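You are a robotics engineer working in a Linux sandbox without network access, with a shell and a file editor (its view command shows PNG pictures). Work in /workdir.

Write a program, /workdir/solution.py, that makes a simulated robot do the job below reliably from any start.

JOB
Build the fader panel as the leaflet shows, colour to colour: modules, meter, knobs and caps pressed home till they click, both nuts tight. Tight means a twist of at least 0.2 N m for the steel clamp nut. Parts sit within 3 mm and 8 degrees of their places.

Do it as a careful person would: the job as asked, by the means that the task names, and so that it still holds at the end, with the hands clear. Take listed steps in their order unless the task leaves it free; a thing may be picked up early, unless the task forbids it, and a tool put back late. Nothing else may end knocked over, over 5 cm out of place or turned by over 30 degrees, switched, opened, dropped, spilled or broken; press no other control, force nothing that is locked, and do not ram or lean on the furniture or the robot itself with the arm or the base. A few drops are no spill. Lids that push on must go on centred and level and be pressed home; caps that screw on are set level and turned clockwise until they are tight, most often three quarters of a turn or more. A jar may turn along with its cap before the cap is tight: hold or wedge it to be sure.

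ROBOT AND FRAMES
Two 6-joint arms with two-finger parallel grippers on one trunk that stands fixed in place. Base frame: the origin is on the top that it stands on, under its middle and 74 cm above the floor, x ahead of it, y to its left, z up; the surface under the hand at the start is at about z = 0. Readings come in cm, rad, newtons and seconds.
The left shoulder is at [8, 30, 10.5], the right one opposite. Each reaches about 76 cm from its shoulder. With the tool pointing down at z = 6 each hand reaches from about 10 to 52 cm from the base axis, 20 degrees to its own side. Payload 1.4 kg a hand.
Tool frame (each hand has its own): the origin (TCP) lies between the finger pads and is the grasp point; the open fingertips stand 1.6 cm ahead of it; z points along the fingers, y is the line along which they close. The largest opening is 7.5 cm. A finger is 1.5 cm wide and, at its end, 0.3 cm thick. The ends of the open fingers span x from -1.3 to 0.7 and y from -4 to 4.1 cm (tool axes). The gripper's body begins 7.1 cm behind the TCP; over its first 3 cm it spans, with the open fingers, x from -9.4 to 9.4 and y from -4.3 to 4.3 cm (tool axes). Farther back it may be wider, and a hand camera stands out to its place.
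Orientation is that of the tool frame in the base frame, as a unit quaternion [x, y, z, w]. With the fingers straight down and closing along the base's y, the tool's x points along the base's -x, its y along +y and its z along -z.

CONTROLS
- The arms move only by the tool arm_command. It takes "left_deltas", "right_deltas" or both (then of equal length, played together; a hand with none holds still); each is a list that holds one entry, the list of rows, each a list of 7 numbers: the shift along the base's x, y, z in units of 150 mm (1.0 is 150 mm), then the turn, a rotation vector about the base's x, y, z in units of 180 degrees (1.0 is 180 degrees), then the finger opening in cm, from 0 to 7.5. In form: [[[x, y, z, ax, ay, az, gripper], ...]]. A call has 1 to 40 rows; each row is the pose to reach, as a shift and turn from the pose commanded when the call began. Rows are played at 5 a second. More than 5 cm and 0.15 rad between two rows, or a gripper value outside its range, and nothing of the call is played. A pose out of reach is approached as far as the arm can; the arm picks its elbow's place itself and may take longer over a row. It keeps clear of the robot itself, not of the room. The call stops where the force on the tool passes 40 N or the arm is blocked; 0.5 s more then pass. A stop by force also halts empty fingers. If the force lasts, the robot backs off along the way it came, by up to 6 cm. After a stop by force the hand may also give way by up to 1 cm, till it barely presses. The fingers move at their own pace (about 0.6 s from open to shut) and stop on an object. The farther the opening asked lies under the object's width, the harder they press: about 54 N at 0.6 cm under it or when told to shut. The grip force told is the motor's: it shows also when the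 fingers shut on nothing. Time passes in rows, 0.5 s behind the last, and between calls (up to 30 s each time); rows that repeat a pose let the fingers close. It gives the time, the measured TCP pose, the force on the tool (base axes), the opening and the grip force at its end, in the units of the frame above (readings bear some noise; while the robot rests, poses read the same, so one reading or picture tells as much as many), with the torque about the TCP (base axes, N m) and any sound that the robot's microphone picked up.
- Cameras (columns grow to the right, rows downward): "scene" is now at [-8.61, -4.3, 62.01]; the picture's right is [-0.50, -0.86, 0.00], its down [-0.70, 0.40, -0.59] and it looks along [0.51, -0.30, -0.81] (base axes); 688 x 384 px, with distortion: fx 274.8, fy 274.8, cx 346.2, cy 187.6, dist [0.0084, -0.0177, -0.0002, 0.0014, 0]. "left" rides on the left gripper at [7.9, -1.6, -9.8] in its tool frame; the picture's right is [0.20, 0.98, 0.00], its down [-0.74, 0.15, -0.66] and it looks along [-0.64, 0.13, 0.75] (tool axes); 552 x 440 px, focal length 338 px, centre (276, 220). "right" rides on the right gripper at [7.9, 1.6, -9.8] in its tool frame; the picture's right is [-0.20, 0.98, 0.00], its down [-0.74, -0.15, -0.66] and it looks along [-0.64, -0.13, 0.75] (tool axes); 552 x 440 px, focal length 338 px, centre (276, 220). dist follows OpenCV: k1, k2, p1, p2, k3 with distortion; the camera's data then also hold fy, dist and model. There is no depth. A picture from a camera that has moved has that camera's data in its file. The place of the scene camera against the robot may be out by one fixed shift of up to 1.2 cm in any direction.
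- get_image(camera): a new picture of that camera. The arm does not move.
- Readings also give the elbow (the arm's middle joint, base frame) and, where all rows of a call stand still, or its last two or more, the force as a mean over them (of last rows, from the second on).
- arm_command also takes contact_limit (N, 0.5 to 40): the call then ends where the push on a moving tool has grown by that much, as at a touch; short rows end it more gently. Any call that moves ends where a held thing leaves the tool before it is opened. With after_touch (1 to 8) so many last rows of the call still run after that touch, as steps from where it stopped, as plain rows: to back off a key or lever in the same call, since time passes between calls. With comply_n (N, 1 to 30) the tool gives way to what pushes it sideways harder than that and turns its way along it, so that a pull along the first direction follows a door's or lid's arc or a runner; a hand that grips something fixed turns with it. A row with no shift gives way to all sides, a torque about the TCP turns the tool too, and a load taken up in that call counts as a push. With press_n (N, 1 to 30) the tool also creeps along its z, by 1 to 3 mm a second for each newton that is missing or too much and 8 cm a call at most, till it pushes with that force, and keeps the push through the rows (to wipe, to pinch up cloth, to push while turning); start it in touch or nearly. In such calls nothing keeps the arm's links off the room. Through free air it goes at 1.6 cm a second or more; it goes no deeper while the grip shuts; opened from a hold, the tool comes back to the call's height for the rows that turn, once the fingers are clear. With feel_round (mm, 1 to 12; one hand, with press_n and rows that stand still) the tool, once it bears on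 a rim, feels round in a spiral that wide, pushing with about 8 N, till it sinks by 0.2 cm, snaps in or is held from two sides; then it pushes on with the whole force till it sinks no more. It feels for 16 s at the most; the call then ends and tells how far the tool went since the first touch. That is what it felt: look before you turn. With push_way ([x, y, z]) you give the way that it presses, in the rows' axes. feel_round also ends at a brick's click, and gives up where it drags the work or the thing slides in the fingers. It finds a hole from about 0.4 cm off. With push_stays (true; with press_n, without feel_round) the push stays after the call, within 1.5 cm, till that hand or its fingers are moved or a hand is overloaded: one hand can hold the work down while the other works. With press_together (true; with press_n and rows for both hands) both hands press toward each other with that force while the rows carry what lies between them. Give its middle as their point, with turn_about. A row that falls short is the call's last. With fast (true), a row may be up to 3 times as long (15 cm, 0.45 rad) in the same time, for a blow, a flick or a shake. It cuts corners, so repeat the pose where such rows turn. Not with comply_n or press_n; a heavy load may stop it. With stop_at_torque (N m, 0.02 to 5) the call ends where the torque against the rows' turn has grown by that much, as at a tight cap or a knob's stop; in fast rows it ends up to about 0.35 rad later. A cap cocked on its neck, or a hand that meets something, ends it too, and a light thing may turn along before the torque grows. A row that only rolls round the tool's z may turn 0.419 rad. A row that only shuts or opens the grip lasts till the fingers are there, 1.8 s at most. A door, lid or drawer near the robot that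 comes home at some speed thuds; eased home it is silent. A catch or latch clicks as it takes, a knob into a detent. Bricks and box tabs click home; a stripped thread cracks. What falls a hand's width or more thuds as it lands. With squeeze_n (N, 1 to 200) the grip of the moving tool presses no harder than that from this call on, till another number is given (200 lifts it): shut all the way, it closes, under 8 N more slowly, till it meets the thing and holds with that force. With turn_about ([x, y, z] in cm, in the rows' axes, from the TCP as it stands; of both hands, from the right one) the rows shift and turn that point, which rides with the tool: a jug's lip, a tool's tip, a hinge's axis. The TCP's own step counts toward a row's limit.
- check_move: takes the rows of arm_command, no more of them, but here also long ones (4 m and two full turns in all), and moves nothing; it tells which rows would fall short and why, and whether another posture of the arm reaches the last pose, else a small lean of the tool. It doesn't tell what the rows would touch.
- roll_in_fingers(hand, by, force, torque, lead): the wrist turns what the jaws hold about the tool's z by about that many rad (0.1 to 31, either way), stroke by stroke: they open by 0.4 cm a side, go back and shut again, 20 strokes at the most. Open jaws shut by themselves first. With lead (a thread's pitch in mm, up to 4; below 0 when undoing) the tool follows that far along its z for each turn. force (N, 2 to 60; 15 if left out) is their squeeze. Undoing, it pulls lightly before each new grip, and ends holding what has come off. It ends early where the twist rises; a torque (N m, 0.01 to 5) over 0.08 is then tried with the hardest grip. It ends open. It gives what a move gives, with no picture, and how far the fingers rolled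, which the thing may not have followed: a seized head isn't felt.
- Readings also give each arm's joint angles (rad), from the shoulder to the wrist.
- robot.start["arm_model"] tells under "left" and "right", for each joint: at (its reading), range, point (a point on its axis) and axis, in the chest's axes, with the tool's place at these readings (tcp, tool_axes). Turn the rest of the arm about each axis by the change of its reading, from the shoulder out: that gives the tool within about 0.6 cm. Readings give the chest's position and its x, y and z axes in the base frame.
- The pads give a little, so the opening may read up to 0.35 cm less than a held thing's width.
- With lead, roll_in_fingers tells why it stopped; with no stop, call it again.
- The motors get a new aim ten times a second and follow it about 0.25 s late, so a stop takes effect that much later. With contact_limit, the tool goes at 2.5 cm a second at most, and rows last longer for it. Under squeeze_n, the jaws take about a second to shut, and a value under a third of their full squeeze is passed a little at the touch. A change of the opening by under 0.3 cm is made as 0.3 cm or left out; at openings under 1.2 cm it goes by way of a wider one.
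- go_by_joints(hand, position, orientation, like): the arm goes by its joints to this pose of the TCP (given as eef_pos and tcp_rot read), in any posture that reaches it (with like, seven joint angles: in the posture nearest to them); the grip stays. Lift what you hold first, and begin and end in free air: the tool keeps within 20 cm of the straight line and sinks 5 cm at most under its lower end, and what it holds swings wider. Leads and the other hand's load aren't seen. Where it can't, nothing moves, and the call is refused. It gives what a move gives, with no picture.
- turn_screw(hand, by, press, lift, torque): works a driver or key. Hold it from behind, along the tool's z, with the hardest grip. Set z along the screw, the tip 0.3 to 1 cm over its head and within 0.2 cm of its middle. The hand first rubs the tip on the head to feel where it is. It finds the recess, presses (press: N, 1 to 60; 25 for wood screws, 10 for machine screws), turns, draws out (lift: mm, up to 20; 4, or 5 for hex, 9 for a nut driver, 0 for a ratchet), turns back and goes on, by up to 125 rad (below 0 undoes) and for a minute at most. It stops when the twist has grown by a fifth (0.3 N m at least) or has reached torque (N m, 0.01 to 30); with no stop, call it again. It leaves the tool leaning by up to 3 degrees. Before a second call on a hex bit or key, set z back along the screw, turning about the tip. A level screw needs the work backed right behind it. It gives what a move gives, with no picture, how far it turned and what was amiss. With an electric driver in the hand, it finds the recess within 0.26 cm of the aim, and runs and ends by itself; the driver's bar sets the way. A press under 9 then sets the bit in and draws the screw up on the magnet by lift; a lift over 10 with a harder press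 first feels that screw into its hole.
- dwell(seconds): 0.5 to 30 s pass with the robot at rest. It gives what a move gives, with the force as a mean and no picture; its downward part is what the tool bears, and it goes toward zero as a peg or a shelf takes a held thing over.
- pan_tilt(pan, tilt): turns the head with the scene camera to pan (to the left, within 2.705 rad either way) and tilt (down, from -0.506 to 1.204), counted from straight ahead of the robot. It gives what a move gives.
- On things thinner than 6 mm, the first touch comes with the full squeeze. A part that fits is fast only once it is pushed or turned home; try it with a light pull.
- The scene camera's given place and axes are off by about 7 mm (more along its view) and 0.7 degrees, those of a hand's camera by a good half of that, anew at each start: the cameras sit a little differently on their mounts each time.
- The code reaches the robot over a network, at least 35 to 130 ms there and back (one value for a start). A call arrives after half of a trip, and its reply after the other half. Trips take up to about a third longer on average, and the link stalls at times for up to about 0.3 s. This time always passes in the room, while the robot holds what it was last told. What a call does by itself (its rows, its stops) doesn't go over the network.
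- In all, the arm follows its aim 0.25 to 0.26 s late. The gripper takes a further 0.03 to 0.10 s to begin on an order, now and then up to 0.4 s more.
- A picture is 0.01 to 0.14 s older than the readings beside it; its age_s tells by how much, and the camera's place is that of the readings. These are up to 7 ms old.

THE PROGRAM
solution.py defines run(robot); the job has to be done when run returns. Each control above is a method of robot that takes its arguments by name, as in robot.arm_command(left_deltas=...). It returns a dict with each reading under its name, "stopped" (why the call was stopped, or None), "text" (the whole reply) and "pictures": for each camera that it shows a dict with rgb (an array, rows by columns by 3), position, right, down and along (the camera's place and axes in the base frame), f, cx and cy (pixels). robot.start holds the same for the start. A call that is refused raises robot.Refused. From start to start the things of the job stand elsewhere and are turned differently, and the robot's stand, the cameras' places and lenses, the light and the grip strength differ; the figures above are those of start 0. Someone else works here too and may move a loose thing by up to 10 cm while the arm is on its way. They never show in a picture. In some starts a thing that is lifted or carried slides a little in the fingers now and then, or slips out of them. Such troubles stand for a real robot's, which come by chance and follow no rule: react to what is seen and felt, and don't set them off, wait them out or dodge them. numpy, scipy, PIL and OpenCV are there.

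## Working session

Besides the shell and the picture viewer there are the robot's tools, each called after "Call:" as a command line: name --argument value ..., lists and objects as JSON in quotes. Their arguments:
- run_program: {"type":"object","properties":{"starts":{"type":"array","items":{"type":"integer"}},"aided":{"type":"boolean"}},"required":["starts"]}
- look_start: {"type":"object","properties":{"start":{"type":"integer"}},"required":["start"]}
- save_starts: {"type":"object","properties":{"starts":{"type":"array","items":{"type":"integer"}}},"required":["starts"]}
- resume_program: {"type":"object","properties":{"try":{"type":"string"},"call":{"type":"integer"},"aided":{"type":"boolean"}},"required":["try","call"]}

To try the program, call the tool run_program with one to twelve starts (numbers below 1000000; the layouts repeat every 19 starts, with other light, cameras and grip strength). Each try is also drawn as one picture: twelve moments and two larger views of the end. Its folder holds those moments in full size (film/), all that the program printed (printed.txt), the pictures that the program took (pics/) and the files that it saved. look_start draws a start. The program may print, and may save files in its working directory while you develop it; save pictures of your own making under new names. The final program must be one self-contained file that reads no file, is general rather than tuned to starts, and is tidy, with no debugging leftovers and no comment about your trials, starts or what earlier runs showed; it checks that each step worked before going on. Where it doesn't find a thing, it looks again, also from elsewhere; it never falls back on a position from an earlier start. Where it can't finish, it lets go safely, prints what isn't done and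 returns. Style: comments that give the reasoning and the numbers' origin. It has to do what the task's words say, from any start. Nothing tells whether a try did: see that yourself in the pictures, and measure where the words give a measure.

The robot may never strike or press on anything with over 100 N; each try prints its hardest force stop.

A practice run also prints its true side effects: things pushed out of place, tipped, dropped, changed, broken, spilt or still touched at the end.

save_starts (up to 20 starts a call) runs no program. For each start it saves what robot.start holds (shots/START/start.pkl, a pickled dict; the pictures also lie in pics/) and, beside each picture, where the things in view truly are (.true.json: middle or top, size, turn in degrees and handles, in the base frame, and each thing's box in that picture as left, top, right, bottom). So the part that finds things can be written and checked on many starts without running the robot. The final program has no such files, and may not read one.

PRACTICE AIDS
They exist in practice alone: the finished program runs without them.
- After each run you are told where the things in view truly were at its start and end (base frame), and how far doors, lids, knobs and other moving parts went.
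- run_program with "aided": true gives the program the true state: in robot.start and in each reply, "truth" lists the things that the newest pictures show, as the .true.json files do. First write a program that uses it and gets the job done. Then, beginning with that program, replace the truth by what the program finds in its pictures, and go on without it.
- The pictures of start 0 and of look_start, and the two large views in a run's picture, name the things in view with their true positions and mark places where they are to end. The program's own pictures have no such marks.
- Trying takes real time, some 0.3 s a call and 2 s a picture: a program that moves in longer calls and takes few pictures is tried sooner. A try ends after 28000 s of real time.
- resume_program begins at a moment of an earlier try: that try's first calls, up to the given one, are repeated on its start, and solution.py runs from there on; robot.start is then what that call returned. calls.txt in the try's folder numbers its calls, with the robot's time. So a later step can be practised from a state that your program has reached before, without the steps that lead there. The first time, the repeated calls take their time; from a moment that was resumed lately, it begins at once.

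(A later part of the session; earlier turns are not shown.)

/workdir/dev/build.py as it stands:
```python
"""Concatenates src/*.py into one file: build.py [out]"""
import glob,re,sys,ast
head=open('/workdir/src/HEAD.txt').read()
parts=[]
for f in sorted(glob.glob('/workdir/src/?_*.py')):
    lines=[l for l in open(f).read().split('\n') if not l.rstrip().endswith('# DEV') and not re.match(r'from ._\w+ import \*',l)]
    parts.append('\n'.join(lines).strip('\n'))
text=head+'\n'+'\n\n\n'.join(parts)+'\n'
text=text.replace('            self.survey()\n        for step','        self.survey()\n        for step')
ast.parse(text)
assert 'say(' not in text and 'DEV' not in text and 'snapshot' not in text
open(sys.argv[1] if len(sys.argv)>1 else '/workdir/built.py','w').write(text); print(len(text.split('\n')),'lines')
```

Call:
run_program --starts '[84,46,83,75,78,73,80,82]'

```text
start 84: the program ran to its end; ended at 1204 s after 898 calls; force stops 0; side effects: none; picture: runs/053_start84/film.png
truly, at the start (base frame, cm): module clamp bar middle [46.5, -3.5, 2.3], turned -90.0 degrees; red channel module middle [29.5, -26.5, 3.1], turned -90.0 degrees; red fader cap middle [3.0, 11.0, 0.7], turned 0.0 degrees; red square keycap middle [38.6, 39.6, 0.6], turned -26.0 degrees; yellow channel module middle [29.5, -34.5, 3.1], turned -90.0 degrees; yellow gain knob middle [40.2, 34.8, 0.9], turned 9.0 degrees; yellow fader cap middle [32.1, -39.8, 1.7], turned 171.0 degrees; yellow square keycap middle [40.3, -45.3, 1.6], turned 94.0 degrees; blue channel module middle [29.5, 21.5, 3.1], turned -90.0 degrees; blue fader cap middle [47.7, -44.3, 1.7], turned 1.0 degrees; blue square keycap middle [33.1, 29.1, 1.6], turned -180.0 degrees; green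 channel module middle [29.5, 13.5, 3.1], turned -90.0 degrees; green gain knob middle [46.6, 29.5, 1.9], turned -94.0 degrees; green fader cap middle [37.0, -44.5, 1.7], turned -9.0 degrees; green square keycap middle [15.8, 13.5, 0.6], turned 73.0 degrees; needle meter middle [45.5, -25.3, 2.8], turned 81.0 degrees
truly, at the end (base frame, cm): module clamp bar middle [38.3, -3.5, 5.2], turned -91.0 degrees; red channel module middle [30.0, 2.8, 4.1], turned -90.0 degrees; red gain knob middle [15.0, -42.4, 0.8], turned -164.0 degrees; red fader cap middle [3.0, 11.0, 0.7], turned 0.0 degrees; red square keycap middle [38.6, 39.6, 0.6], turned -26.0 degrees; yellow channel module middle [30.0, -1.4, 4.1], turned -90.0 degrees; yellow gain knob middle [40.2, 34.8, 0.9], turned 9.0 degrees; yellow fader cap middle [32.1, -39.8, 1.7], turned 171.0 degrees; yellow square keycap middle [40.3, -45.3, 1.6], turned 94.0 degrees; blue channel module middle [30.0, -5.6, 4.1], turned -90.0 degrees; blue gain knob middle [14.0, -39.9, 0.9], turned 128.0 degrees; blue fader cap middle [47.7, -44.3, 1.7], turned 1.0 degrees; blue square keycap middle [33.1, 29.1, 1.6], turned -180.0 degrees; green channel module middle [30.0, -9.8, 4.1], turned -90.0 degrees; green gain knob middle [46.6, 29.5, 1.9], turned -94.0 degrees; green fader cap middle [37.0, -44.5, 1.7], turned -9.0 degrees
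Trying again: the fingers didn't get the clamp bar as planned
STOPPED dev stop
UNDONE ['red knob', 'yellow knob', 'blue knob', 'green knob', 'red fader cap', 'yellow fader cap', 'blue fader cap', 'green fader cap', 'red keycap', 'yellow keycap', 'blue keycap', 'green keycap']

start 46: the program ran to its end; ended at 1178 s after 827 calls; force stops 0; side effects: none; picture: runs/053_start46/film.png
truly, at the start (base frame, cm): module clamp bar middle [46.5, -3.5, 2.3], turned -90.0 degrees; red channel module middle [29.5, -26.5, 3.1], turned -90.0 degrees; red fader cap middle [3.0, 11.0, 0.7], turned 0.0 degrees; red square keycap middle [38.6, 39.6, 0.6], turned -26.0 degrees; yellow channel module middle [29.5, -34.5, 3.1], turned -90.0 degrees; yellow gain knob middle [40.2, 34.8, 0.9], turned 9.0 degrees; yellow fader cap middle [32.1, -39.8, 1.7], turned 171.0 degrees; yellow square keycap middle [40.3, -45.3, 1.6], turned 94.0 degrees; blue channel module middle [29.5, 21.5, 3.1], turned -90.0 degrees; blue fader cap middle [47.7, -44.3, 1.7], turned 1.0 degrees; blue square keycap middle [33.1, 29.1, 1.6], turned -180.0 degrees; green channel module middle [29.5, 13.5, 3.1], turned -90.0 degrees; green gain knob middle [46.6, 29.5, 1.9], turned -94.0 degrees; green fader cap middle [37.0, -44.5, 1.7], turned -9.0 degrees; green square keycap middle [15.8, 13.5, 0.6], turned 73.0 degrees; needle meter middle [45.5, -25.3, 2.8], turned 81.0 degrees
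truly, at the end (base frame, cm): module clamp bar middle [38.3, -3.4, 5.2], turned -90.0 degrees; red channel module middle [30.0, 2.8, 4.1], turned -90.0 degrees; red gain knob middle [15.0, -42.4, 0.8], turned -164.0 degrees; red fader cap middle [3.0, 11.0, 0.7], turned 0.0 degrees; red square keycap middle [38.6, 39.6, 0.6], turned -26.0 degrees; yellow channel module middle [30.0, -1.4, 4.1], turned -90.0 degrees; yellow gain knob middle [40.2, 34.8, 0.9], turned 9.0 degrees; yellow fader cap middle [32.1, -39.8, 1.7], turned 171.0 degrees; yellow square keycap middle [40.3, -45.3, 1.6], turned 94.0 degrees; blue channel module middle [30.0, -5.6, 4.1], turned -90.0 degrees; blue gain knob middle [14.0, -39.9, 0.9], turned 128.0 degrees; blue fader cap middle [47.7, -44.3, 1.7], turned 1.0 degrees; blue square keycap middle [33.1, 29.1, 1.6], turned -180.0 degrees; green channel module middle [30.0, -9.8, 4.1], turned -90.0 degrees; green gain knob middle [46.6, 29.5, 1.9], turned -94.0 degrees; green fader cap middle [37.0, -44.5, 1.7], turned -9.0 degrees
Trying again: the fingers didn't get the clamp bar as planned
STOPPED dev stop
UNDONE ['red knob', 'yellow knob', 'blue knob', 'green knob', 'red fader cap', 'yellow fader cap', 'blue fader cap', 'green fader cap', 'red keycap', 'yellow keycap', 'blue keycap', 'green keycap']

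start 83: the program ran to its end; ended at 1221 s after 989 calls; force stops 0; side effects: none; picture: runs/053_start83/film.png
truly, at the start (base frame, cm): module clamp bar middle [46.5, -13.5, 2.3], turned -90.0 degrees; red channel module middle [29.5, -36.5, 3.1], turned -90.0 degrees; red gain knob middle [26.7, -49.4, 1.9], turned -58.0 degrees; red fader cap middle [13.7, 6.2, 0.7], turned 135.0 degrees; red square keycap middle [32.8, 31.5, 0.6], turned 17.0 degrees; yellow channel module middle [29.5, -44.5, 3.1], turned -90.0 degrees; yellow gain knob middle [50.3, 7.1, 1.9], turned 75.0 degrees; yellow fader cap middle [36.2, -52.8, 1.7], turned -39.0 degrees; yellow square keycap middle [46.7, -51.1, 1.6], turned -25.0 degrees; blue channel module middle [29.5, 11.5, 3.1], turned -90.0 degrees; blue gain knob middle [16.9, -33.8, 0.8], turned -91.0 degrees; blue fader cap middle [51.5, -48.8, 1.2], turned 114.0 degrees; blue square keycap middle [45.8, 24.5, 1.0], turned 80.0 degrees; green channel module middle [29.5, 3.5, 3.1], turned -90.0 degrees; green gain knob middle [45.4, 27.6, 0.9], turned -10.0 degrees; green fader cap middle [45.7, -56.4, 1.7], turned -135.0 degrees
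truly, at the end (base frame, cm): module clamp bar middle [38.3, -13.5, 5.2], turned -90.0 degrees; red channel module middle [30.0, -7.2, 4.1], turned -90.0 degrees; red gain knob middle [26.7, -49.4, 1.9], turned -58.0 degrees; red fader cap middle [13.7, 6.2, 0.7], turned 135.0 degrees; red square keycap middle [32.8, 31.5, 0.6], turned 17.0 degrees; yellow channel module middle [30.0, -11.4, 4.1], turned -90.0 degrees; yellow gain knob middle [50.3, 7.1, 1.9], turned 75.0 degrees; yellow fader cap middle [36.2, -52.8, 1.7], turned -39.0 degrees; yellow square keycap middle [46.7, -51.1, 1.6], turned -25.0 degrees; blue channel module middle [30.0, -15.6, 4.1], turned -90.0 degrees; blue gain knob middle [16.9, -33.8, 0.8], turned -91.0 degrees; blue fader cap middle [51.6, -48.9, 1.2], turned 114.0 degrees; blue square keycap middle [45.8, 24.5, 1.0], turned 80.0 degrees; green channel module middle [30.0, -19.8, 4.1], turned -90.0 degrees; green gain knob middle [45.4, 27.6, 0.9], turned -10.0 degrees; green fader cap middle [45.7, -56.4, 1.7], turned -135.0 degrees
STOPPED dev stop
UNDONE ['red knob', 'yellow knob', 'blue knob', 'green knob', 'red fader cap', 'yellow fader cap', 'blue fader cap', 'green fader cap', 'red keycap', 'yellow keycap', 'blue keycap', 'green keycap']

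start 75: the program ran to its end; ended at 1071 s after 819 calls; force stops 0; side effects: none; picture: runs/053_start75/film.png
truly, at the start (base frame, cm): module clamp bar middle [46.5, -13.5, 2.3], turned -90.0 degrees; red channel module middle [29.5, -36.5, 3.1], turned -90.0 degrees; red gain knob middle [26.4, -52.6, 1.9], turned -148.0 degrees; red fader cap middle [15.0, -3.5, 0.7], turned 83.0 degrees; red square keycap middle [38.2, 21.8, 1.6], turned -92.0 degrees; yellow channel module middle [29.5, -44.5, 3.1], turned -90.0 degrees; yellow gain knob middle [36.3, 25.7, 0.9], turned -111.0 degrees; yellow fader cap middle [42.9, -15.1, 1.7], turned 150.0 degrees; yellow square keycap middle [46.6, -48.5, 1.6], turned 82.0 degrees; blue channel module middle [29.5, 11.5, 3.1], turned -90.0 degrees; blue fader cap middle [43.3, -41.4, 1.7], turned 32.0 degrees; blue square keycap middle [52.0, 19.0, 1.0], turned -12.0 degrees; green channel module middle [29.5, 3.5, 3.1], turned -90.0 degrees; green gain knob middle [30.3, 29.1, 0.9], turned -85.0 degrees; green fader cap middle [49.4, -41.8, 1.7], turned 113.0 degrees; green square keycap middle [6.2, 12.2, 0.6], turned -20.0 degrees
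truly, at the end (base frame, cm): module clamp bar middle [38.3, -13.4, 5.2], turned 89.0 degrees; red channel module middle [30.0, -7.2, 4.1], turned -90.0 degrees; red gain knob middle [26.4, -52.6, 1.9], turned -148.0 degrees; red fader cap middle [15.0, -3.5, 0.7], turned 83.0 degrees; red square keycap middle [38.2, 21.8, 1.6], turned -92.0 degrees; yellow channel module middle [30.0, -11.4, 4.1], turned -90.0 degrees; yellow gain knob middle [36.3, 25.7, 0.9], turned -111.0 degrees; yellow fader cap middle [42.9, -15.1, 1.7], turned 150.0 degrees; yellow square keycap middle [46.6, -48.5, 1.6], turned 82.0 degrees; blue channel module middle [30.0, -15.6, 4.1], turned -90.0 degrees; blue fader cap middle [43.3, -41.4, 1.7], turned 32.0 degrees; blue square keycap middle [52.0, 19.0, 1.0], turned -12.0 degrees; green channel module middle [30.0, -19.8, 4.1], turned -90.0 degrees; green gain knob middle [30.3, 29.1, 0.9], turned -85.0 degrees; green fader cap middle [49.4, -41.8, 1.7], turned 113.0 degrees; green square keycap middle [6.2, 12.2, 0.6], turned -20.0 degrees
STOPPED dev stop
UNDONE ['red knob', 'yellow knob', 'blue knob', 'green knob', 'red fader cap', 'yellow fader cap', 'blue fader cap', 'green fader cap', 'red keycap', 'yellow keycap', 'blue keycap', 'green keycap']

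start 78: the program ran to its end; ended at 1038 s after 715 calls; force stops 0; side effects: none; picture: runs/053_start78/film.png
truly, at the start (base frame, cm): module clamp bar middle [46.5, -13.5, 2.3], turned -90.0 degrees; red channel module middle [29.5, -36.5, 3.1], turned -90.0 degrees; red fader cap middle [11.5, 4.8, 0.7], turned -144.0 degrees; red square keycap middle [30.0, 23.2, 1.6], turned -96.0 degrees; yellow channel module middle [29.5, -44.5, 3.1], turned -90.0 degrees; yellow gain knob middle [40.3, 22.0, 1.9], turned -115.0 degrees; yellow fader cap middle [39.0, -49.3, 1.7], turned -99.0 degrees; yellow square keycap middle [49.3, -39.1, 1.6], turned -57.0 degrees; blue channel module middle [29.5, 11.5, 3.1], turned -90.0 degrees; blue fader cap middle [40.9, -45.8, 1.7], turned -57.0 degrees; blue square keycap middle [34.1, 33.1, 0.6], turned -16.0 degrees; green channel module middle [29.5, 3.5, 3.1], turned -90.0 degrees; green gain knob middle [47.1, 26.0, 0.9], turned -156.0 degrees; green fader cap middle [46.1, -54.2, 1.7], turned 69.0 degrees; green square keycap middle [7.0, 6.9, 0.6], turned -108.0 degrees; needle meter middle [45.7, -30.5, 2.8], turned -90.0 degrees
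truly, at the end (base frame, cm): module clamp bar middle [38.3, -13.4, 5.2], turned 90.0 degrees; red channel module middle [30.0, -7.2, 4.1], turned -90.0 degrees; red gain knob middle [16.6, -53.1, 0.8], turned 83.0 degrees; red fader cap middle [11.5, 4.8, 0.7], turned -144.0 degrees; red square keycap middle [30.0, 23.2, 1.6], turned -96.0 degrees; yellow channel module middle [30.0, -11.4, 4.1], turned -90.0 degrees; yellow gain knob middle [40.3, 22.0, 1.9], turned -115.0 degrees; yellow fader cap middle [39.0, -49.3, 1.7], turned -99.0 degrees; yellow square keycap middle [49.3, -39.1, 1.6], turned -57.0 degrees; blue channel module middle [30.0, -15.6, 4.1], turned -90.0 degrees; blue fader cap middle [40.9, -45.8, 1.7], turned -57.0 degrees; blue square keycap middle [34.1, 33.1, 0.6], turned -16.0 degrees; green channel module middle [30.0, -19.8, 4.1], turned -90.0 degrees; green gain knob middle [47.1, 26.0, 0.9], turned -156.0 degrees; green fader cap middle [46.1, -54.2, 1.7], turned 69.0 degrees; green square keycap middle [7.0, 6.9, 0.6], turned -108.0 degrees
STOPPED dev stop
UNDONE ['red knob', 'yellow knob', 'blue knob', 'green knob', 'red fader cap', 'yellow fader cap', 'blue fader cap', 'green fader cap', 'red keycap', 'yellow keycap', 'blue keycap', 'green keycap']

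start 73: the program ran to its end; ended at 1068 s after 773 calls; force stops 0; side effects: none; picture: runs/053_start73/film.png
truly, at the start (base frame, cm): module clamp bar middle [46.5, -13.5, 2.3], turned -90.0 degrees; red channel module middle [29.5, -36.5, 3.1], turned -90.0 degrees; red gain knob middle [14.3, -24.4, 0.9], turned -22.0 degrees; red fader cap middle [13.1, 16.8, 0.7], turned 59.0 degrees; red square keycap middle [36.0, 31.8, 0.6], turned -60.0 degrees; yellow channel module middle [29.5, -44.5, 3.1], turned -90.0 degrees; yellow gain knob middle [48.0, 2.1, 1.9], turned -88.0 degrees; yellow fader cap middle [28.6, -55.9, 1.7], turned -121.0 degrees; yellow square keycap middle [43.4, -52.4, 1.6], turned -159.0 degrees; blue channel module middle [29.5, 11.5, 3.1], turned -90.0 degrees; blue fader cap middle [48.0, -52.7, 1.7], turned -65.0 degrees; blue square keycap middle [39.8, 27.1, 0.6], turned 36.0 degrees; green channel module middle [29.5, 3.5, 3.1], turned -90.0 degrees; green gain knob middle [31.0, 28.6, 0.9], turned 9.0 degrees; green fader cap middle [40.9, -40.7, 1.7], turned -13.0 degrees; green square keycap middle [10.5, 11.3, 0.6], turned 9.0 degrees
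truly, at the end (base frame, cm): module clamp bar middle [38.3, -13.4, 5.2], turned 90.0 degrees; red channel module middle [30.0, -7.2, 4.1], turned -90.0 degrees; red gain knob middle [14.3, -24.4, 0.9], turned -22.0 degrees; red fader cap middle [13.1, 16.8, 0.7], turned 59.0 degrees; red square keycap middle [36.0, 31.8, 0.6], turned -60.0 degrees; yellow channel module middle [30.0, -11.4, 4.1], turned -90.0 degrees; yellow gain knob middle [48.0, 2.1, 1.9], turned -88.0 degrees; yellow fader cap middle [28.6, -55.9, 1.7], turned -121.0 degrees; yellow square keycap middle [43.4, -52.4, 1.6], turned -159.0 degrees; blue channel module middle [30.0, -15.6, 4.1], turned -90.0 degrees; blue gain knob middle [15.1, -35.2, 0.9], turned -66.0 degrees; blue fader cap middle [48.0, -52.7, 1.7], turned -65.0 degrees; blue square keycap middle [39.8, 27.1, 0.6], turned 36.0 degrees; green channel module middle [30.0, -19.8, 4.1], turned -90.0 degrees; green gain knob middle [31.0, 28.6, 0.9], turned 9.0 degrees; green fader cap middle [40.9, -40.7, 1.7], turned -13.0 degrees
STOPPED dev stop
UNDONE ['red knob', 'yellow knob', 'blue knob', 'green knob', 'red fader cap', 'yellow fader cap', 'blue fader cap', 'green fader cap', 'red keycap', 'yellow keycap', 'blue keycap', 'green keycap']

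start 80: the program ran to its end; ended at 1069 s after 839 calls; force stops 0; side effects: none; picture: runs/053_start80/film.png
truly, at the start (base frame, cm): module clamp bar middle [46.5, -8.5, 2.3], turned -90.0 degrees; red channel module middle [30.5, -29.4, 3.1], turned 93.0 degrees; red gain knob middle [13.9, -23.8, 0.9], turned 28.0 degrees; red fader cap middle [13.0, 16.6, 0.7], turned 77.0 degrees; red square keycap middle [51.4, 15.1, 1.0], turned -77.0 degrees; yellow channel module middle [29.5, -39.5, 3.1], turned -90.0 degrees; yellow gain knob middle [47.9, 19.9, 1.9], turned -8.0 degrees; yellow fader cap middle [41.5, -35.2, 1.7], turned -80.0 degrees; yellow square keycap middle [48.0, -37.7, 1.6], turned 107.0 degrees; blue channel module middle [29.5, 16.5, 3.1], turned -90.0 degrees; blue fader cap middle [46.5, -42.0, 1.7], turned 86.0 degrees; blue square keycap middle [30.1, 38.5, 0.6], turned 12.0 degrees; green channel module middle [29.5, 8.5, 3.1], turned -90.0 degrees; green gain knob middle [50.2, 25.8, 1.9], turned 106.0 degrees; green fader cap middle [41.9, -48.8, 1.7], turned -43.0 degrees; green square keycap middle [16.8, 7.3, 1.0], turned 4.0 degrees
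truly, at the end (base frame, cm): module clamp bar middle [38.4, -8.5, 5.2], turned 90.0 degrees; red channel module middle [30.0, -2.2, 4.1], turned -90.0 degrees; red gain knob middle [13.9, -23.8, 0.9], turned 28.0 degrees; red fader cap middle [13.0, 16.6, 0.7], turned 77.0 degrees; red square keycap middle [51.4, 15.1, 1.0], turned -77.0 degrees; yellow channel module middle [30.0, -6.4, 4.1], turned -90.0 degrees; yellow gain knob middle [47.9, 19.9, 1.9], turned -8.0 degrees; yellow fader cap middle [41.5, -35.2, 1.7], turned -80.0 degrees; yellow square keycap middle [48.0, -37.7, 1.6], turned 107.0 degrees; blue channel module middle [30.0, -10.6, 4.1], turned -90.0 degrees; blue fader cap middle [46.5, -42.0, 1.7], turned 86.0 degrees; blue square keycap middle [30.1, 38.5, 0.6], turned 12.0 degrees; green channel module middle [30.0, -14.8, 4.1], turned -90.0 degrees; green gain knob middle [50.2, 25.8, 1.9], turned 106.0 degrees; green fader cap middle [41.9, -48.8, 1.7], turned -44.0 degrees; green square keycap middle [16.8, 7.3, 1.0], turned 4.0 degrees
STOPPED dev stop
UNDONE ['red knob', 'yellow knob', 'blue knob', 'green knob', 'red fader cap', 'yellow fader cap', 'blue fader cap', 'green fader cap', 'red keycap', 'yellow keycap', 'blue keycap', 'green keycap']

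start 82: the program ran to its end; ended at 1203 s after 933 calls; force stops 0; side effects: none; picture: runs/053_start82/film.png
truly, at the start (base frame, cm): module clamp bar middle [46.5, -13.5, 2.3], turned -90.0 degrees; red channel module middle [29.5, -36.5, 3.1], turned -90.0 degrees; red fader cap middle [11.4, 4.1, 0.7], turned -107.0 degrees; red square keycap middle [43.5, 3.5, 1.6], turned -90.0 degrees; yellow channel module middle [29.5, -44.5, 3.1], turned -90.0 degrees; yellow gain knob middle [49.2, 22.3, 1.9], turned -147.0 degrees; yellow fader cap middle [42.5, -39.1, 1.7], turned -45.0 degrees; blue channel module middle [29.5, 11.5, 3.1], turned -90.0 degrees; blue gain knob middle [16.8, -50.7, 0.8], turned 92.0 degrees; blue square keycap middle [30.7, 27.5, 0.6], turned 167.0 degrees; green channel module middle [29.5, 3.5, 3.1], turned -90.0 degrees; green gain knob middle [36.9, 24.5, 0.9], turned 93.0 degrees; green fader cap middle [46.1, -52.5, 1.7], turned 33.0 degrees; green square keycap middle [11.4, 16.3, 0.6], turned 30.0 degrees; needle meter middle [45.7, -30.5, 2.8], turned -90.0 degrees; steel clamp nut middle [37.5, 33.8, 0.7], turned 110.0 degrees
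truly, at the end (base frame, cm): module clamp bar middle [38.3, -13.5, 5.2], turned 90.0 degrees; red channel module middle [30.0, -7.2, 4.1], turned -90.0 degrees; red gain knob middle [28.5, -52.5, 1.9], turned -90.0 degrees; red fader cap middle [11.4, 4.1, 0.7], turned -107.0 degrees; red square keycap middle [43.5, 3.5, 1.6], turned -90.0 degrees; yellow channel module middle [30.0, -11.4, 4.1], turned -90.0 degrees; yellow gain knob middle [49.2, 22.3, 1.9], turned -147.0 degrees; yellow fader cap middle [46.0, -31.0, 1.7], turned -48.0 degrees; yellow square keycap middle [38.5, -54.1, 1.6], turned -124.0 degrees; blue channel module middle [30.0, -15.6, 4.1], turned -90.0 degrees; blue gain knob middle [16.8, -50.7, 0.8], turned 92.0 degrees; blue fader cap middle [33.2, -51.8, 1.7], turned -118.0 degrees; blue square keycap middle [30.7, 27.5, 0.6], turned 167.0 degrees; green channel module middle [30.0, -19.8, 4.1], turned -90.0 degrees; green gain knob middle [36.9, 24.5, 0.9], turned 93.0 degrees; green fader cap middle [46.1, -52.5, 1.7], turned 33.0 degrees
STOPPED dev stop
UNDONE ['red knob', 'yellow knob', 'blue knob', 'green knob', 'red fader cap', 'yellow fader cap', 'blue fader cap', 'green fader cap', 'red keycap', 'yellow keycap', 'blue keycap', 'green keycap']
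```

```bash
cd /workdir; cp dev/built_051.py solution.py; echo none > dev/stop.txt; for d in runs/053_start*; do echo "$d: $(grep ' ring ' $d/dev.txt | cut -d' ' -f4- | tr '\n' ';') grips $(grep -c 'nut grip' $d/dev.txt) opening $(grep 'nut grip' $d/dev.txt | awk '{print $5}' | sort -n | sed -n '1p;$p' | tr '\n' ' ') blocked $(grep -c blocked $d/dev.txt)"; grep "TROUBLE\|blocked" $d/dev.txt | cut -c1-170; done
```

```text
runs/053_start46: ring left 18 12;ring right 32 0; grips 30 opening 2.3 2.52  blocked 0
342 475s TROUBLE the fingers didn't get the clamp bar as planned
runs/053_start73: ring left 18 12;ring right 32 0; grips 29 opening 2.31 2.53  blocked 0
runs/053_start75: ring right 13 6;ring right 17 0; grips 46 opening 2.3 2.52  blocked 0
runs/053_start78: ring left 15 12;ring right 32 0; grips 33 opening 2.33 2.51  blocked 0
runs/053_start80: ring left 16 12;ring right 32 0; grips 34 opening 2.34 2.54  blocked 0
runs/053_start82: ring right 13 6;ring right 33 0; grips 36 opening 2.34 2.52  blocked 0
runs/053_start83: ring right 13 6;ring right 12 0; grips 57 opening 2.3 2.55  blocked 0
runs/053_start84: ring left 16 12;ring right 19 0; grips 39 opening 2.31 2.52  blocked 0
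396 485s TROUBLE the fingers didn't get the clamp bar as planned
```

```bash
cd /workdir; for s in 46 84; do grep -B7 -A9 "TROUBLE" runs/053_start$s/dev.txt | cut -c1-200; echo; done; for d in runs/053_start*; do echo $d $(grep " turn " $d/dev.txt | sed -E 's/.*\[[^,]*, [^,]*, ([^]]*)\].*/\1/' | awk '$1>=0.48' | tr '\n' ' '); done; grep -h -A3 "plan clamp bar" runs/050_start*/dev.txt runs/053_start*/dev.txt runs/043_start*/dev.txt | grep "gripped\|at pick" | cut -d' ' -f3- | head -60
```

```text
330 457s    look right 0.77 538 2.1 [-0.02  0.07  0.01] [ 0.11 -0.05  0.06]
330 457s  confirm meter 0.89 84 [-0.   -0.02 -0.03] [-0.03  0.11  0.01]
330 457s ===== None clamp bar cpu 35
330 457s  plan clamp bar [45.07 -3.08  2.24] 0 0.1 True ('right', True, 1.0, 6, 3.6)
333 465s    look right 0.63 254 4.3 [-0.14 -0.13 -0.03] [-0.16  0.18  0.08]
333 465s  plan clamp bar [44.89 -3.16  2.22] 0 0.03 True ('right', True, 0.7, 6, 3.6)
338 471s  at pick [0.78 0.56 1.32] [-1.6 -1.3 -0.3]
342 475s TROUBLE the fingers didn't get the clamp bar as planned
342 475s  inspect [44.89 -3.16  2.22]
345 480s    look right 0.74 237 2.3 [-0.06 -0.06 -0.01] [-0.11  0.03 -0.01]
345 480s  plan clamp bar [45.   -3.02  2.14] 0 0.16 True ('right', True, 2.7, 6, 3.6)
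348 486s    look right 0.81 233 3.9 [-0.05 -0.17 -0.05] [-0.18  0.1   0.02]
348 486s  plan clamp bar [44.98 -3.13  2.22] 0 0.02 True ('right', True, 2.7, 6, 3.6)
351 490s  at pick [-0.03 -0.02 -0.05] [-2.  -2.3 -1.3]
352 491s  gripped 1.94 2.0
356 495s    look right 0.78 243 4.5 [-0.12 -0.14 -0.04] [-0.18  0.16  0.07] load 0.97 [-0.05  0.01  1.37] [-0.04 -0.04  0.05]
359 500s    look right 0.82 585 2.7 [ 0.04  0.01 -0.12] [-0.05  0.03  0.  ] load 0.97 [-0.06  0.02  1.38] [-0.04 -0.08  0.  ]

383 466s  confirm meter 0.91 81 [-0.05 -0.02  0.04] [-0.01  0.24 -0.05]
383 466s ===== None clamp bar cpu 38
383 466s  plan clamp bar [46.92 -2.93  2.24] 0 0.22 True ('right', True, 1.0, 6, 3.6)
386 474s    look right 0.78 260 4.1 [-0.16 -0.11 -0.04] [-0.14  0.19  0.04]
386 474s  plan clamp bar [46.86 -2.93  2.2 ] 0 0.01 True ('right', True, 0.7, 6, 3.6)
391 479s  at pick [0.34 0.28 0.76] [-4.8 -3.7 -1.1]
395 484s     rest [  0. -10.  15.  -4.   1.   0.]
396 485s TROUBLE the fingers didn't get the clamp bar as planned
396 485s  inspect [46.86 -2.93  2.2 ]
399 490s    look right 0.72 239 2.1 [-0.09  0.01 -0.05] [-0.11  0.1   0.02]
399 490s  plan clamp bar [46.86 -2.95  2.18] 0 0.08 True ('right', True, 2.7, 6, 3.6)
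402 496s    look right 0.79 247 3.4 [-0.1  -0.11 -0.04] [-0.16  0.14  0.04]
402 496s  plan clamp bar [46.84 -2.95  2.21] 0 0.01 True ('right', True, 2.7, 6, 3.6)
404 500s  at pick [-0.02 -0.05 -0.09] [5.71 3.86 0.92]
405 501s  gripped 1.95 2.0
409 504s    look right 0.78 258 5.4 [-0.16 -0.17 -0.02] [-0.21  0.24  0.03] load 0.99 [-0.15  0.01  1.23] [-0.02 -0.73 -0.29]
412 510s    look right 0.81 602 2.0 [-0.    0.   -0.05] [ 0.05  0.11 -0.1 ] load 0.99 [-0.12  0.01  1.25] [-0.   -0.89 -0.34]

runs/053_start46 0.52 0.59
runs/053_start73 0.51 0.73
runs/053_start75 0.51 0.6
runs/053_start78 0.48 0.67
runs/053_start80 0.49 0.64
runs/053_start82 0.48 0.73
runs/053_start83 0.5 0.52
runs/053_start84 0.48 0.54
 at pick [-0.06  0.05 -0.01] [ 0.37 -0.28  1.63]
 gripped 1.94 2.0
 at pick [-0.09 -0.    0.01] [-3.5 -2.  -0.1]
 gripped 1.95 2.0
 at pick [-0.05 -0.02  0.04] [2.8 1.3 0.5]
 gripped 1.93 2.0
 at pick [-0.06 -0.06  0.04] [2.2 1.7 1. ]
 gripped 1.95 2.0
 at pick [-0.01 -0.02  0.03] [ 0.2 -0.6 -0.5]
 gripped 1.96 2.0
 at pick [ 0.07 -0.04  0.07] [1.  0.9 1.4]
 gripped 1.95 2.0
 at pick [ 0.08 -0.01  0.07] [1.8 0.9 0.8]
 gripped 1.95 2.0
 at pick [ 0.01 -0.02  0.1 ] [0.9 0.  1.2]
 gripped 1.95 2.0
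 at pick [-0.05  0.04  0.01] [1.9 1.5 0.3]
 gripped 1.95 2.0
 at pick [ 0.   -0.01 -0.06] [-2.9 -2.5 -0.8]
 gripped 1.96 2.0
 at pick [-0.07 -0.03 -0.  ] [1.3 0.3 1.3]
 gripped 1.96 2.0
 at pick [0.01 0.03 0.05] [1.9 0.9 1.2]
 gripped 1.95 2.0
 at pick [0.78 0.56 1.32] [-1.6 -1.3 -0.3]
 at pick [-0.03 -0.02 -0.05] [-2.  -2.3 -1.3]
 gripped 1.94 2.0
 at pick [-0.09 -0.05 -0.04] [1.2 0.  0.9]
 gripped 1.95 2.0
 at pick [-0.1  -0.03 -0.12] [-2.6 -0.5 -0.6]
 gripped 1.95 2.0
 at pick [ 0.02 -0.04  0.09] [1.8 0.4 1.6]
 gripped 1.95 2.0
 at pick [0.02 0.04 0.06] [-2.  -1.3 -0.4]
 gripped 1.95 2.0
 at pick [-0.09 -0.03  0.  ] [2.4 1.1 1.2]
 gripped 1.94 2.0
 at pick [-0.03 -0.05  0.03] [1.5 0.8 1.4]
 gripped 1.95 2.0
 at pick [0.34 0.28 0.76] [-4.8 -3.7 -1.1]
 at pick [-0.02 -0.05 -0.09] [5.71 3.86 0.92]
 gripped 1.95 2.0
 at pick [-0.18 -0.14 -0.22] [2.9 1.3 1. ]
 gripped 1.97 2.0
 at pick [-0.   -0.04  0.09] [2.  0.8 1. ]
 gripped 1.96 2.0
 at pick [ 0.04  0.04 -0.02] [ 0.32 -0.29  1.58]
 gripped 1.94 2.0
 at pick [ 0.04  0.02 -0.06] [-1.2  0.  -0.9]
 gripped 1.96 2.0
 at pick [ 0.   -0.08  0.07] [1.4 0.6 1.2]
 gripped 1.95 2.0
 at pick [-0.04  0.    0.03] [2.1 0.7 1.1]
 gripped 1.96 2.0
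 at pick [-0.1  -0.14 -0.36] [-1.8 -2.  -0.8]
 gripped 1.97 2.0
 at pick [-0.06 -0.01  0.03] [ 1.5 -0.1  0.1]
 gripped 1.94 2.0
 at pick [ 0.06 -0.    0.15] [1.2 0.4 1.3]
 gripped 1.94 2.0
```

```bash
cd /workdir; python dev/build.py && python dev/lint.py built.py; cp built.py solution.py; cp built.py dev/built_054.py; rm -rf dev/src_054; cp -r src dev/src_054; grep -nE "DEV|say\(|[^_]open\(|pickle|truth|snapshot|/workdir" solution.py | head; grep -n "^import\|^from" solution.py; grep -niE "#.*(trial|start [0-9]|run [0-9]|earlier run|seed)" solution.py | head; diff dev/built_051.py solution.py
```

```text
3229 lines
unused local meter_shape colour
unused local bar_shape colour
unused local nut_shape colour
lines 3229 over120: []
13:import contextlib
14:import functools
15:import itertools
17:import cv2
18:import numpy as np
19:from scipy.spatial import ConvexHull
20:from scipy.spatial.transform import Rotation
3025,3026c3025,3031
<         obstacles, best = job.planner.obstacles(nut), -np.inf
<         for other, pitch in itertools.product(job.arms, PITCHES[2:-2]):
---
>         self.higher = 0.0  # how much higher than usual the fingers take hold, after grips that failed
>         self.choose_stroke(arm, 4)
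> 
>     def choose_stroke(self, arm, favour):
>         """Chooses a long and steep stroke; the given arm's strokes count as that many steps longer."""
>         obstacles, best = self.job.planner.obstacles(self.nut), -np.inf
>         for other, pitch in itertools.product(self.job.arms, PITCHES[2:-2]):
3031c3036
<             good = other.chain.leeway(readings) > 0.07
---
>             good = (other.chain.leeway(readings) > 0.07) & (other.chain.overbend(readings) == 0)
3034,3036c3039,3044
<             merit = runs.max() - abs(pitch) / (4 * DEG) + 4 * (other is arm)
<             if runs.max() > 4 and merit > best:
<                 best, self.arm, self.poses = merit, other, np.roll(poses, -np.argmax(runs), axis=0)[:runs.max()]
---
>             steps = (np.argmax(runs) + np.arange(runs.max())) % self.STEPS
>             # Along a stretched arm the hand is too stiff for a light grip to centre it on the nut.
>             stretch = 1.1 - readings[steps, 2].min(initial=1.1)
>             merit = len(steps) - abs(pitch) / (4 * DEG) - 15 * stretch + favour * (other is arm)
>             if len(steps) > 4 and merit > best:
>                 best, self.arm, self.poses = merit, other, poses[steps]
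3044a3053,3057
>     @property
>     def first_pose(self):
>         """While the nut stands high, the fingers can keep farther from the bar."""
>         return shifted(self.poses[0], (np.clip(self.height, 0, THREAD) / 2 + self.higher) * EZ)
> 
3050c3063
<                  @ shifted(self.poses[0], -self.seat[:3, 3] - depth * EZ) for step in steps]
---
>                  @ shifted(self.first_pose, -self.seat[:3, 3] - depth * EZ) for step in steps]
3073c3086
<         arm.settle(self.poses[0], (0.3, 0.3, 0.2), 4 * DEG, self.PAD, tries=2)
---
>         arm.settle(self.first_pose, (0.3, 0.3, 0.2), 4 * DEG, self.PAD, tries=2)
3074a3088,3091
>         if arm.hindered:
>             # With one finger on the nut, the other only follows once the joints no longer push against it.
>             arm.relax()
>             arm.set_grip(0, squeeze_n=force)
3075a3093,3094
>             # Fingers that stay wide may have caught the bar's edge; those that shut too far passed over the nut.
>             self.higher = np.clip(self.higher + 0.15 * np.sign(arm.opening - 2.45), -0.15, 0.3)
3118c3137,3140
<         for left in (3, 2, 1, 0):
---
>         for left in (5, 4, 3, 2, 1, 0):
>             if left in (3, 1):
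>                 # After two failures the other arm gets a turn, if its stroke is anywhere near as good.
>                 self.choose_stroke(self.arm, -8)
```

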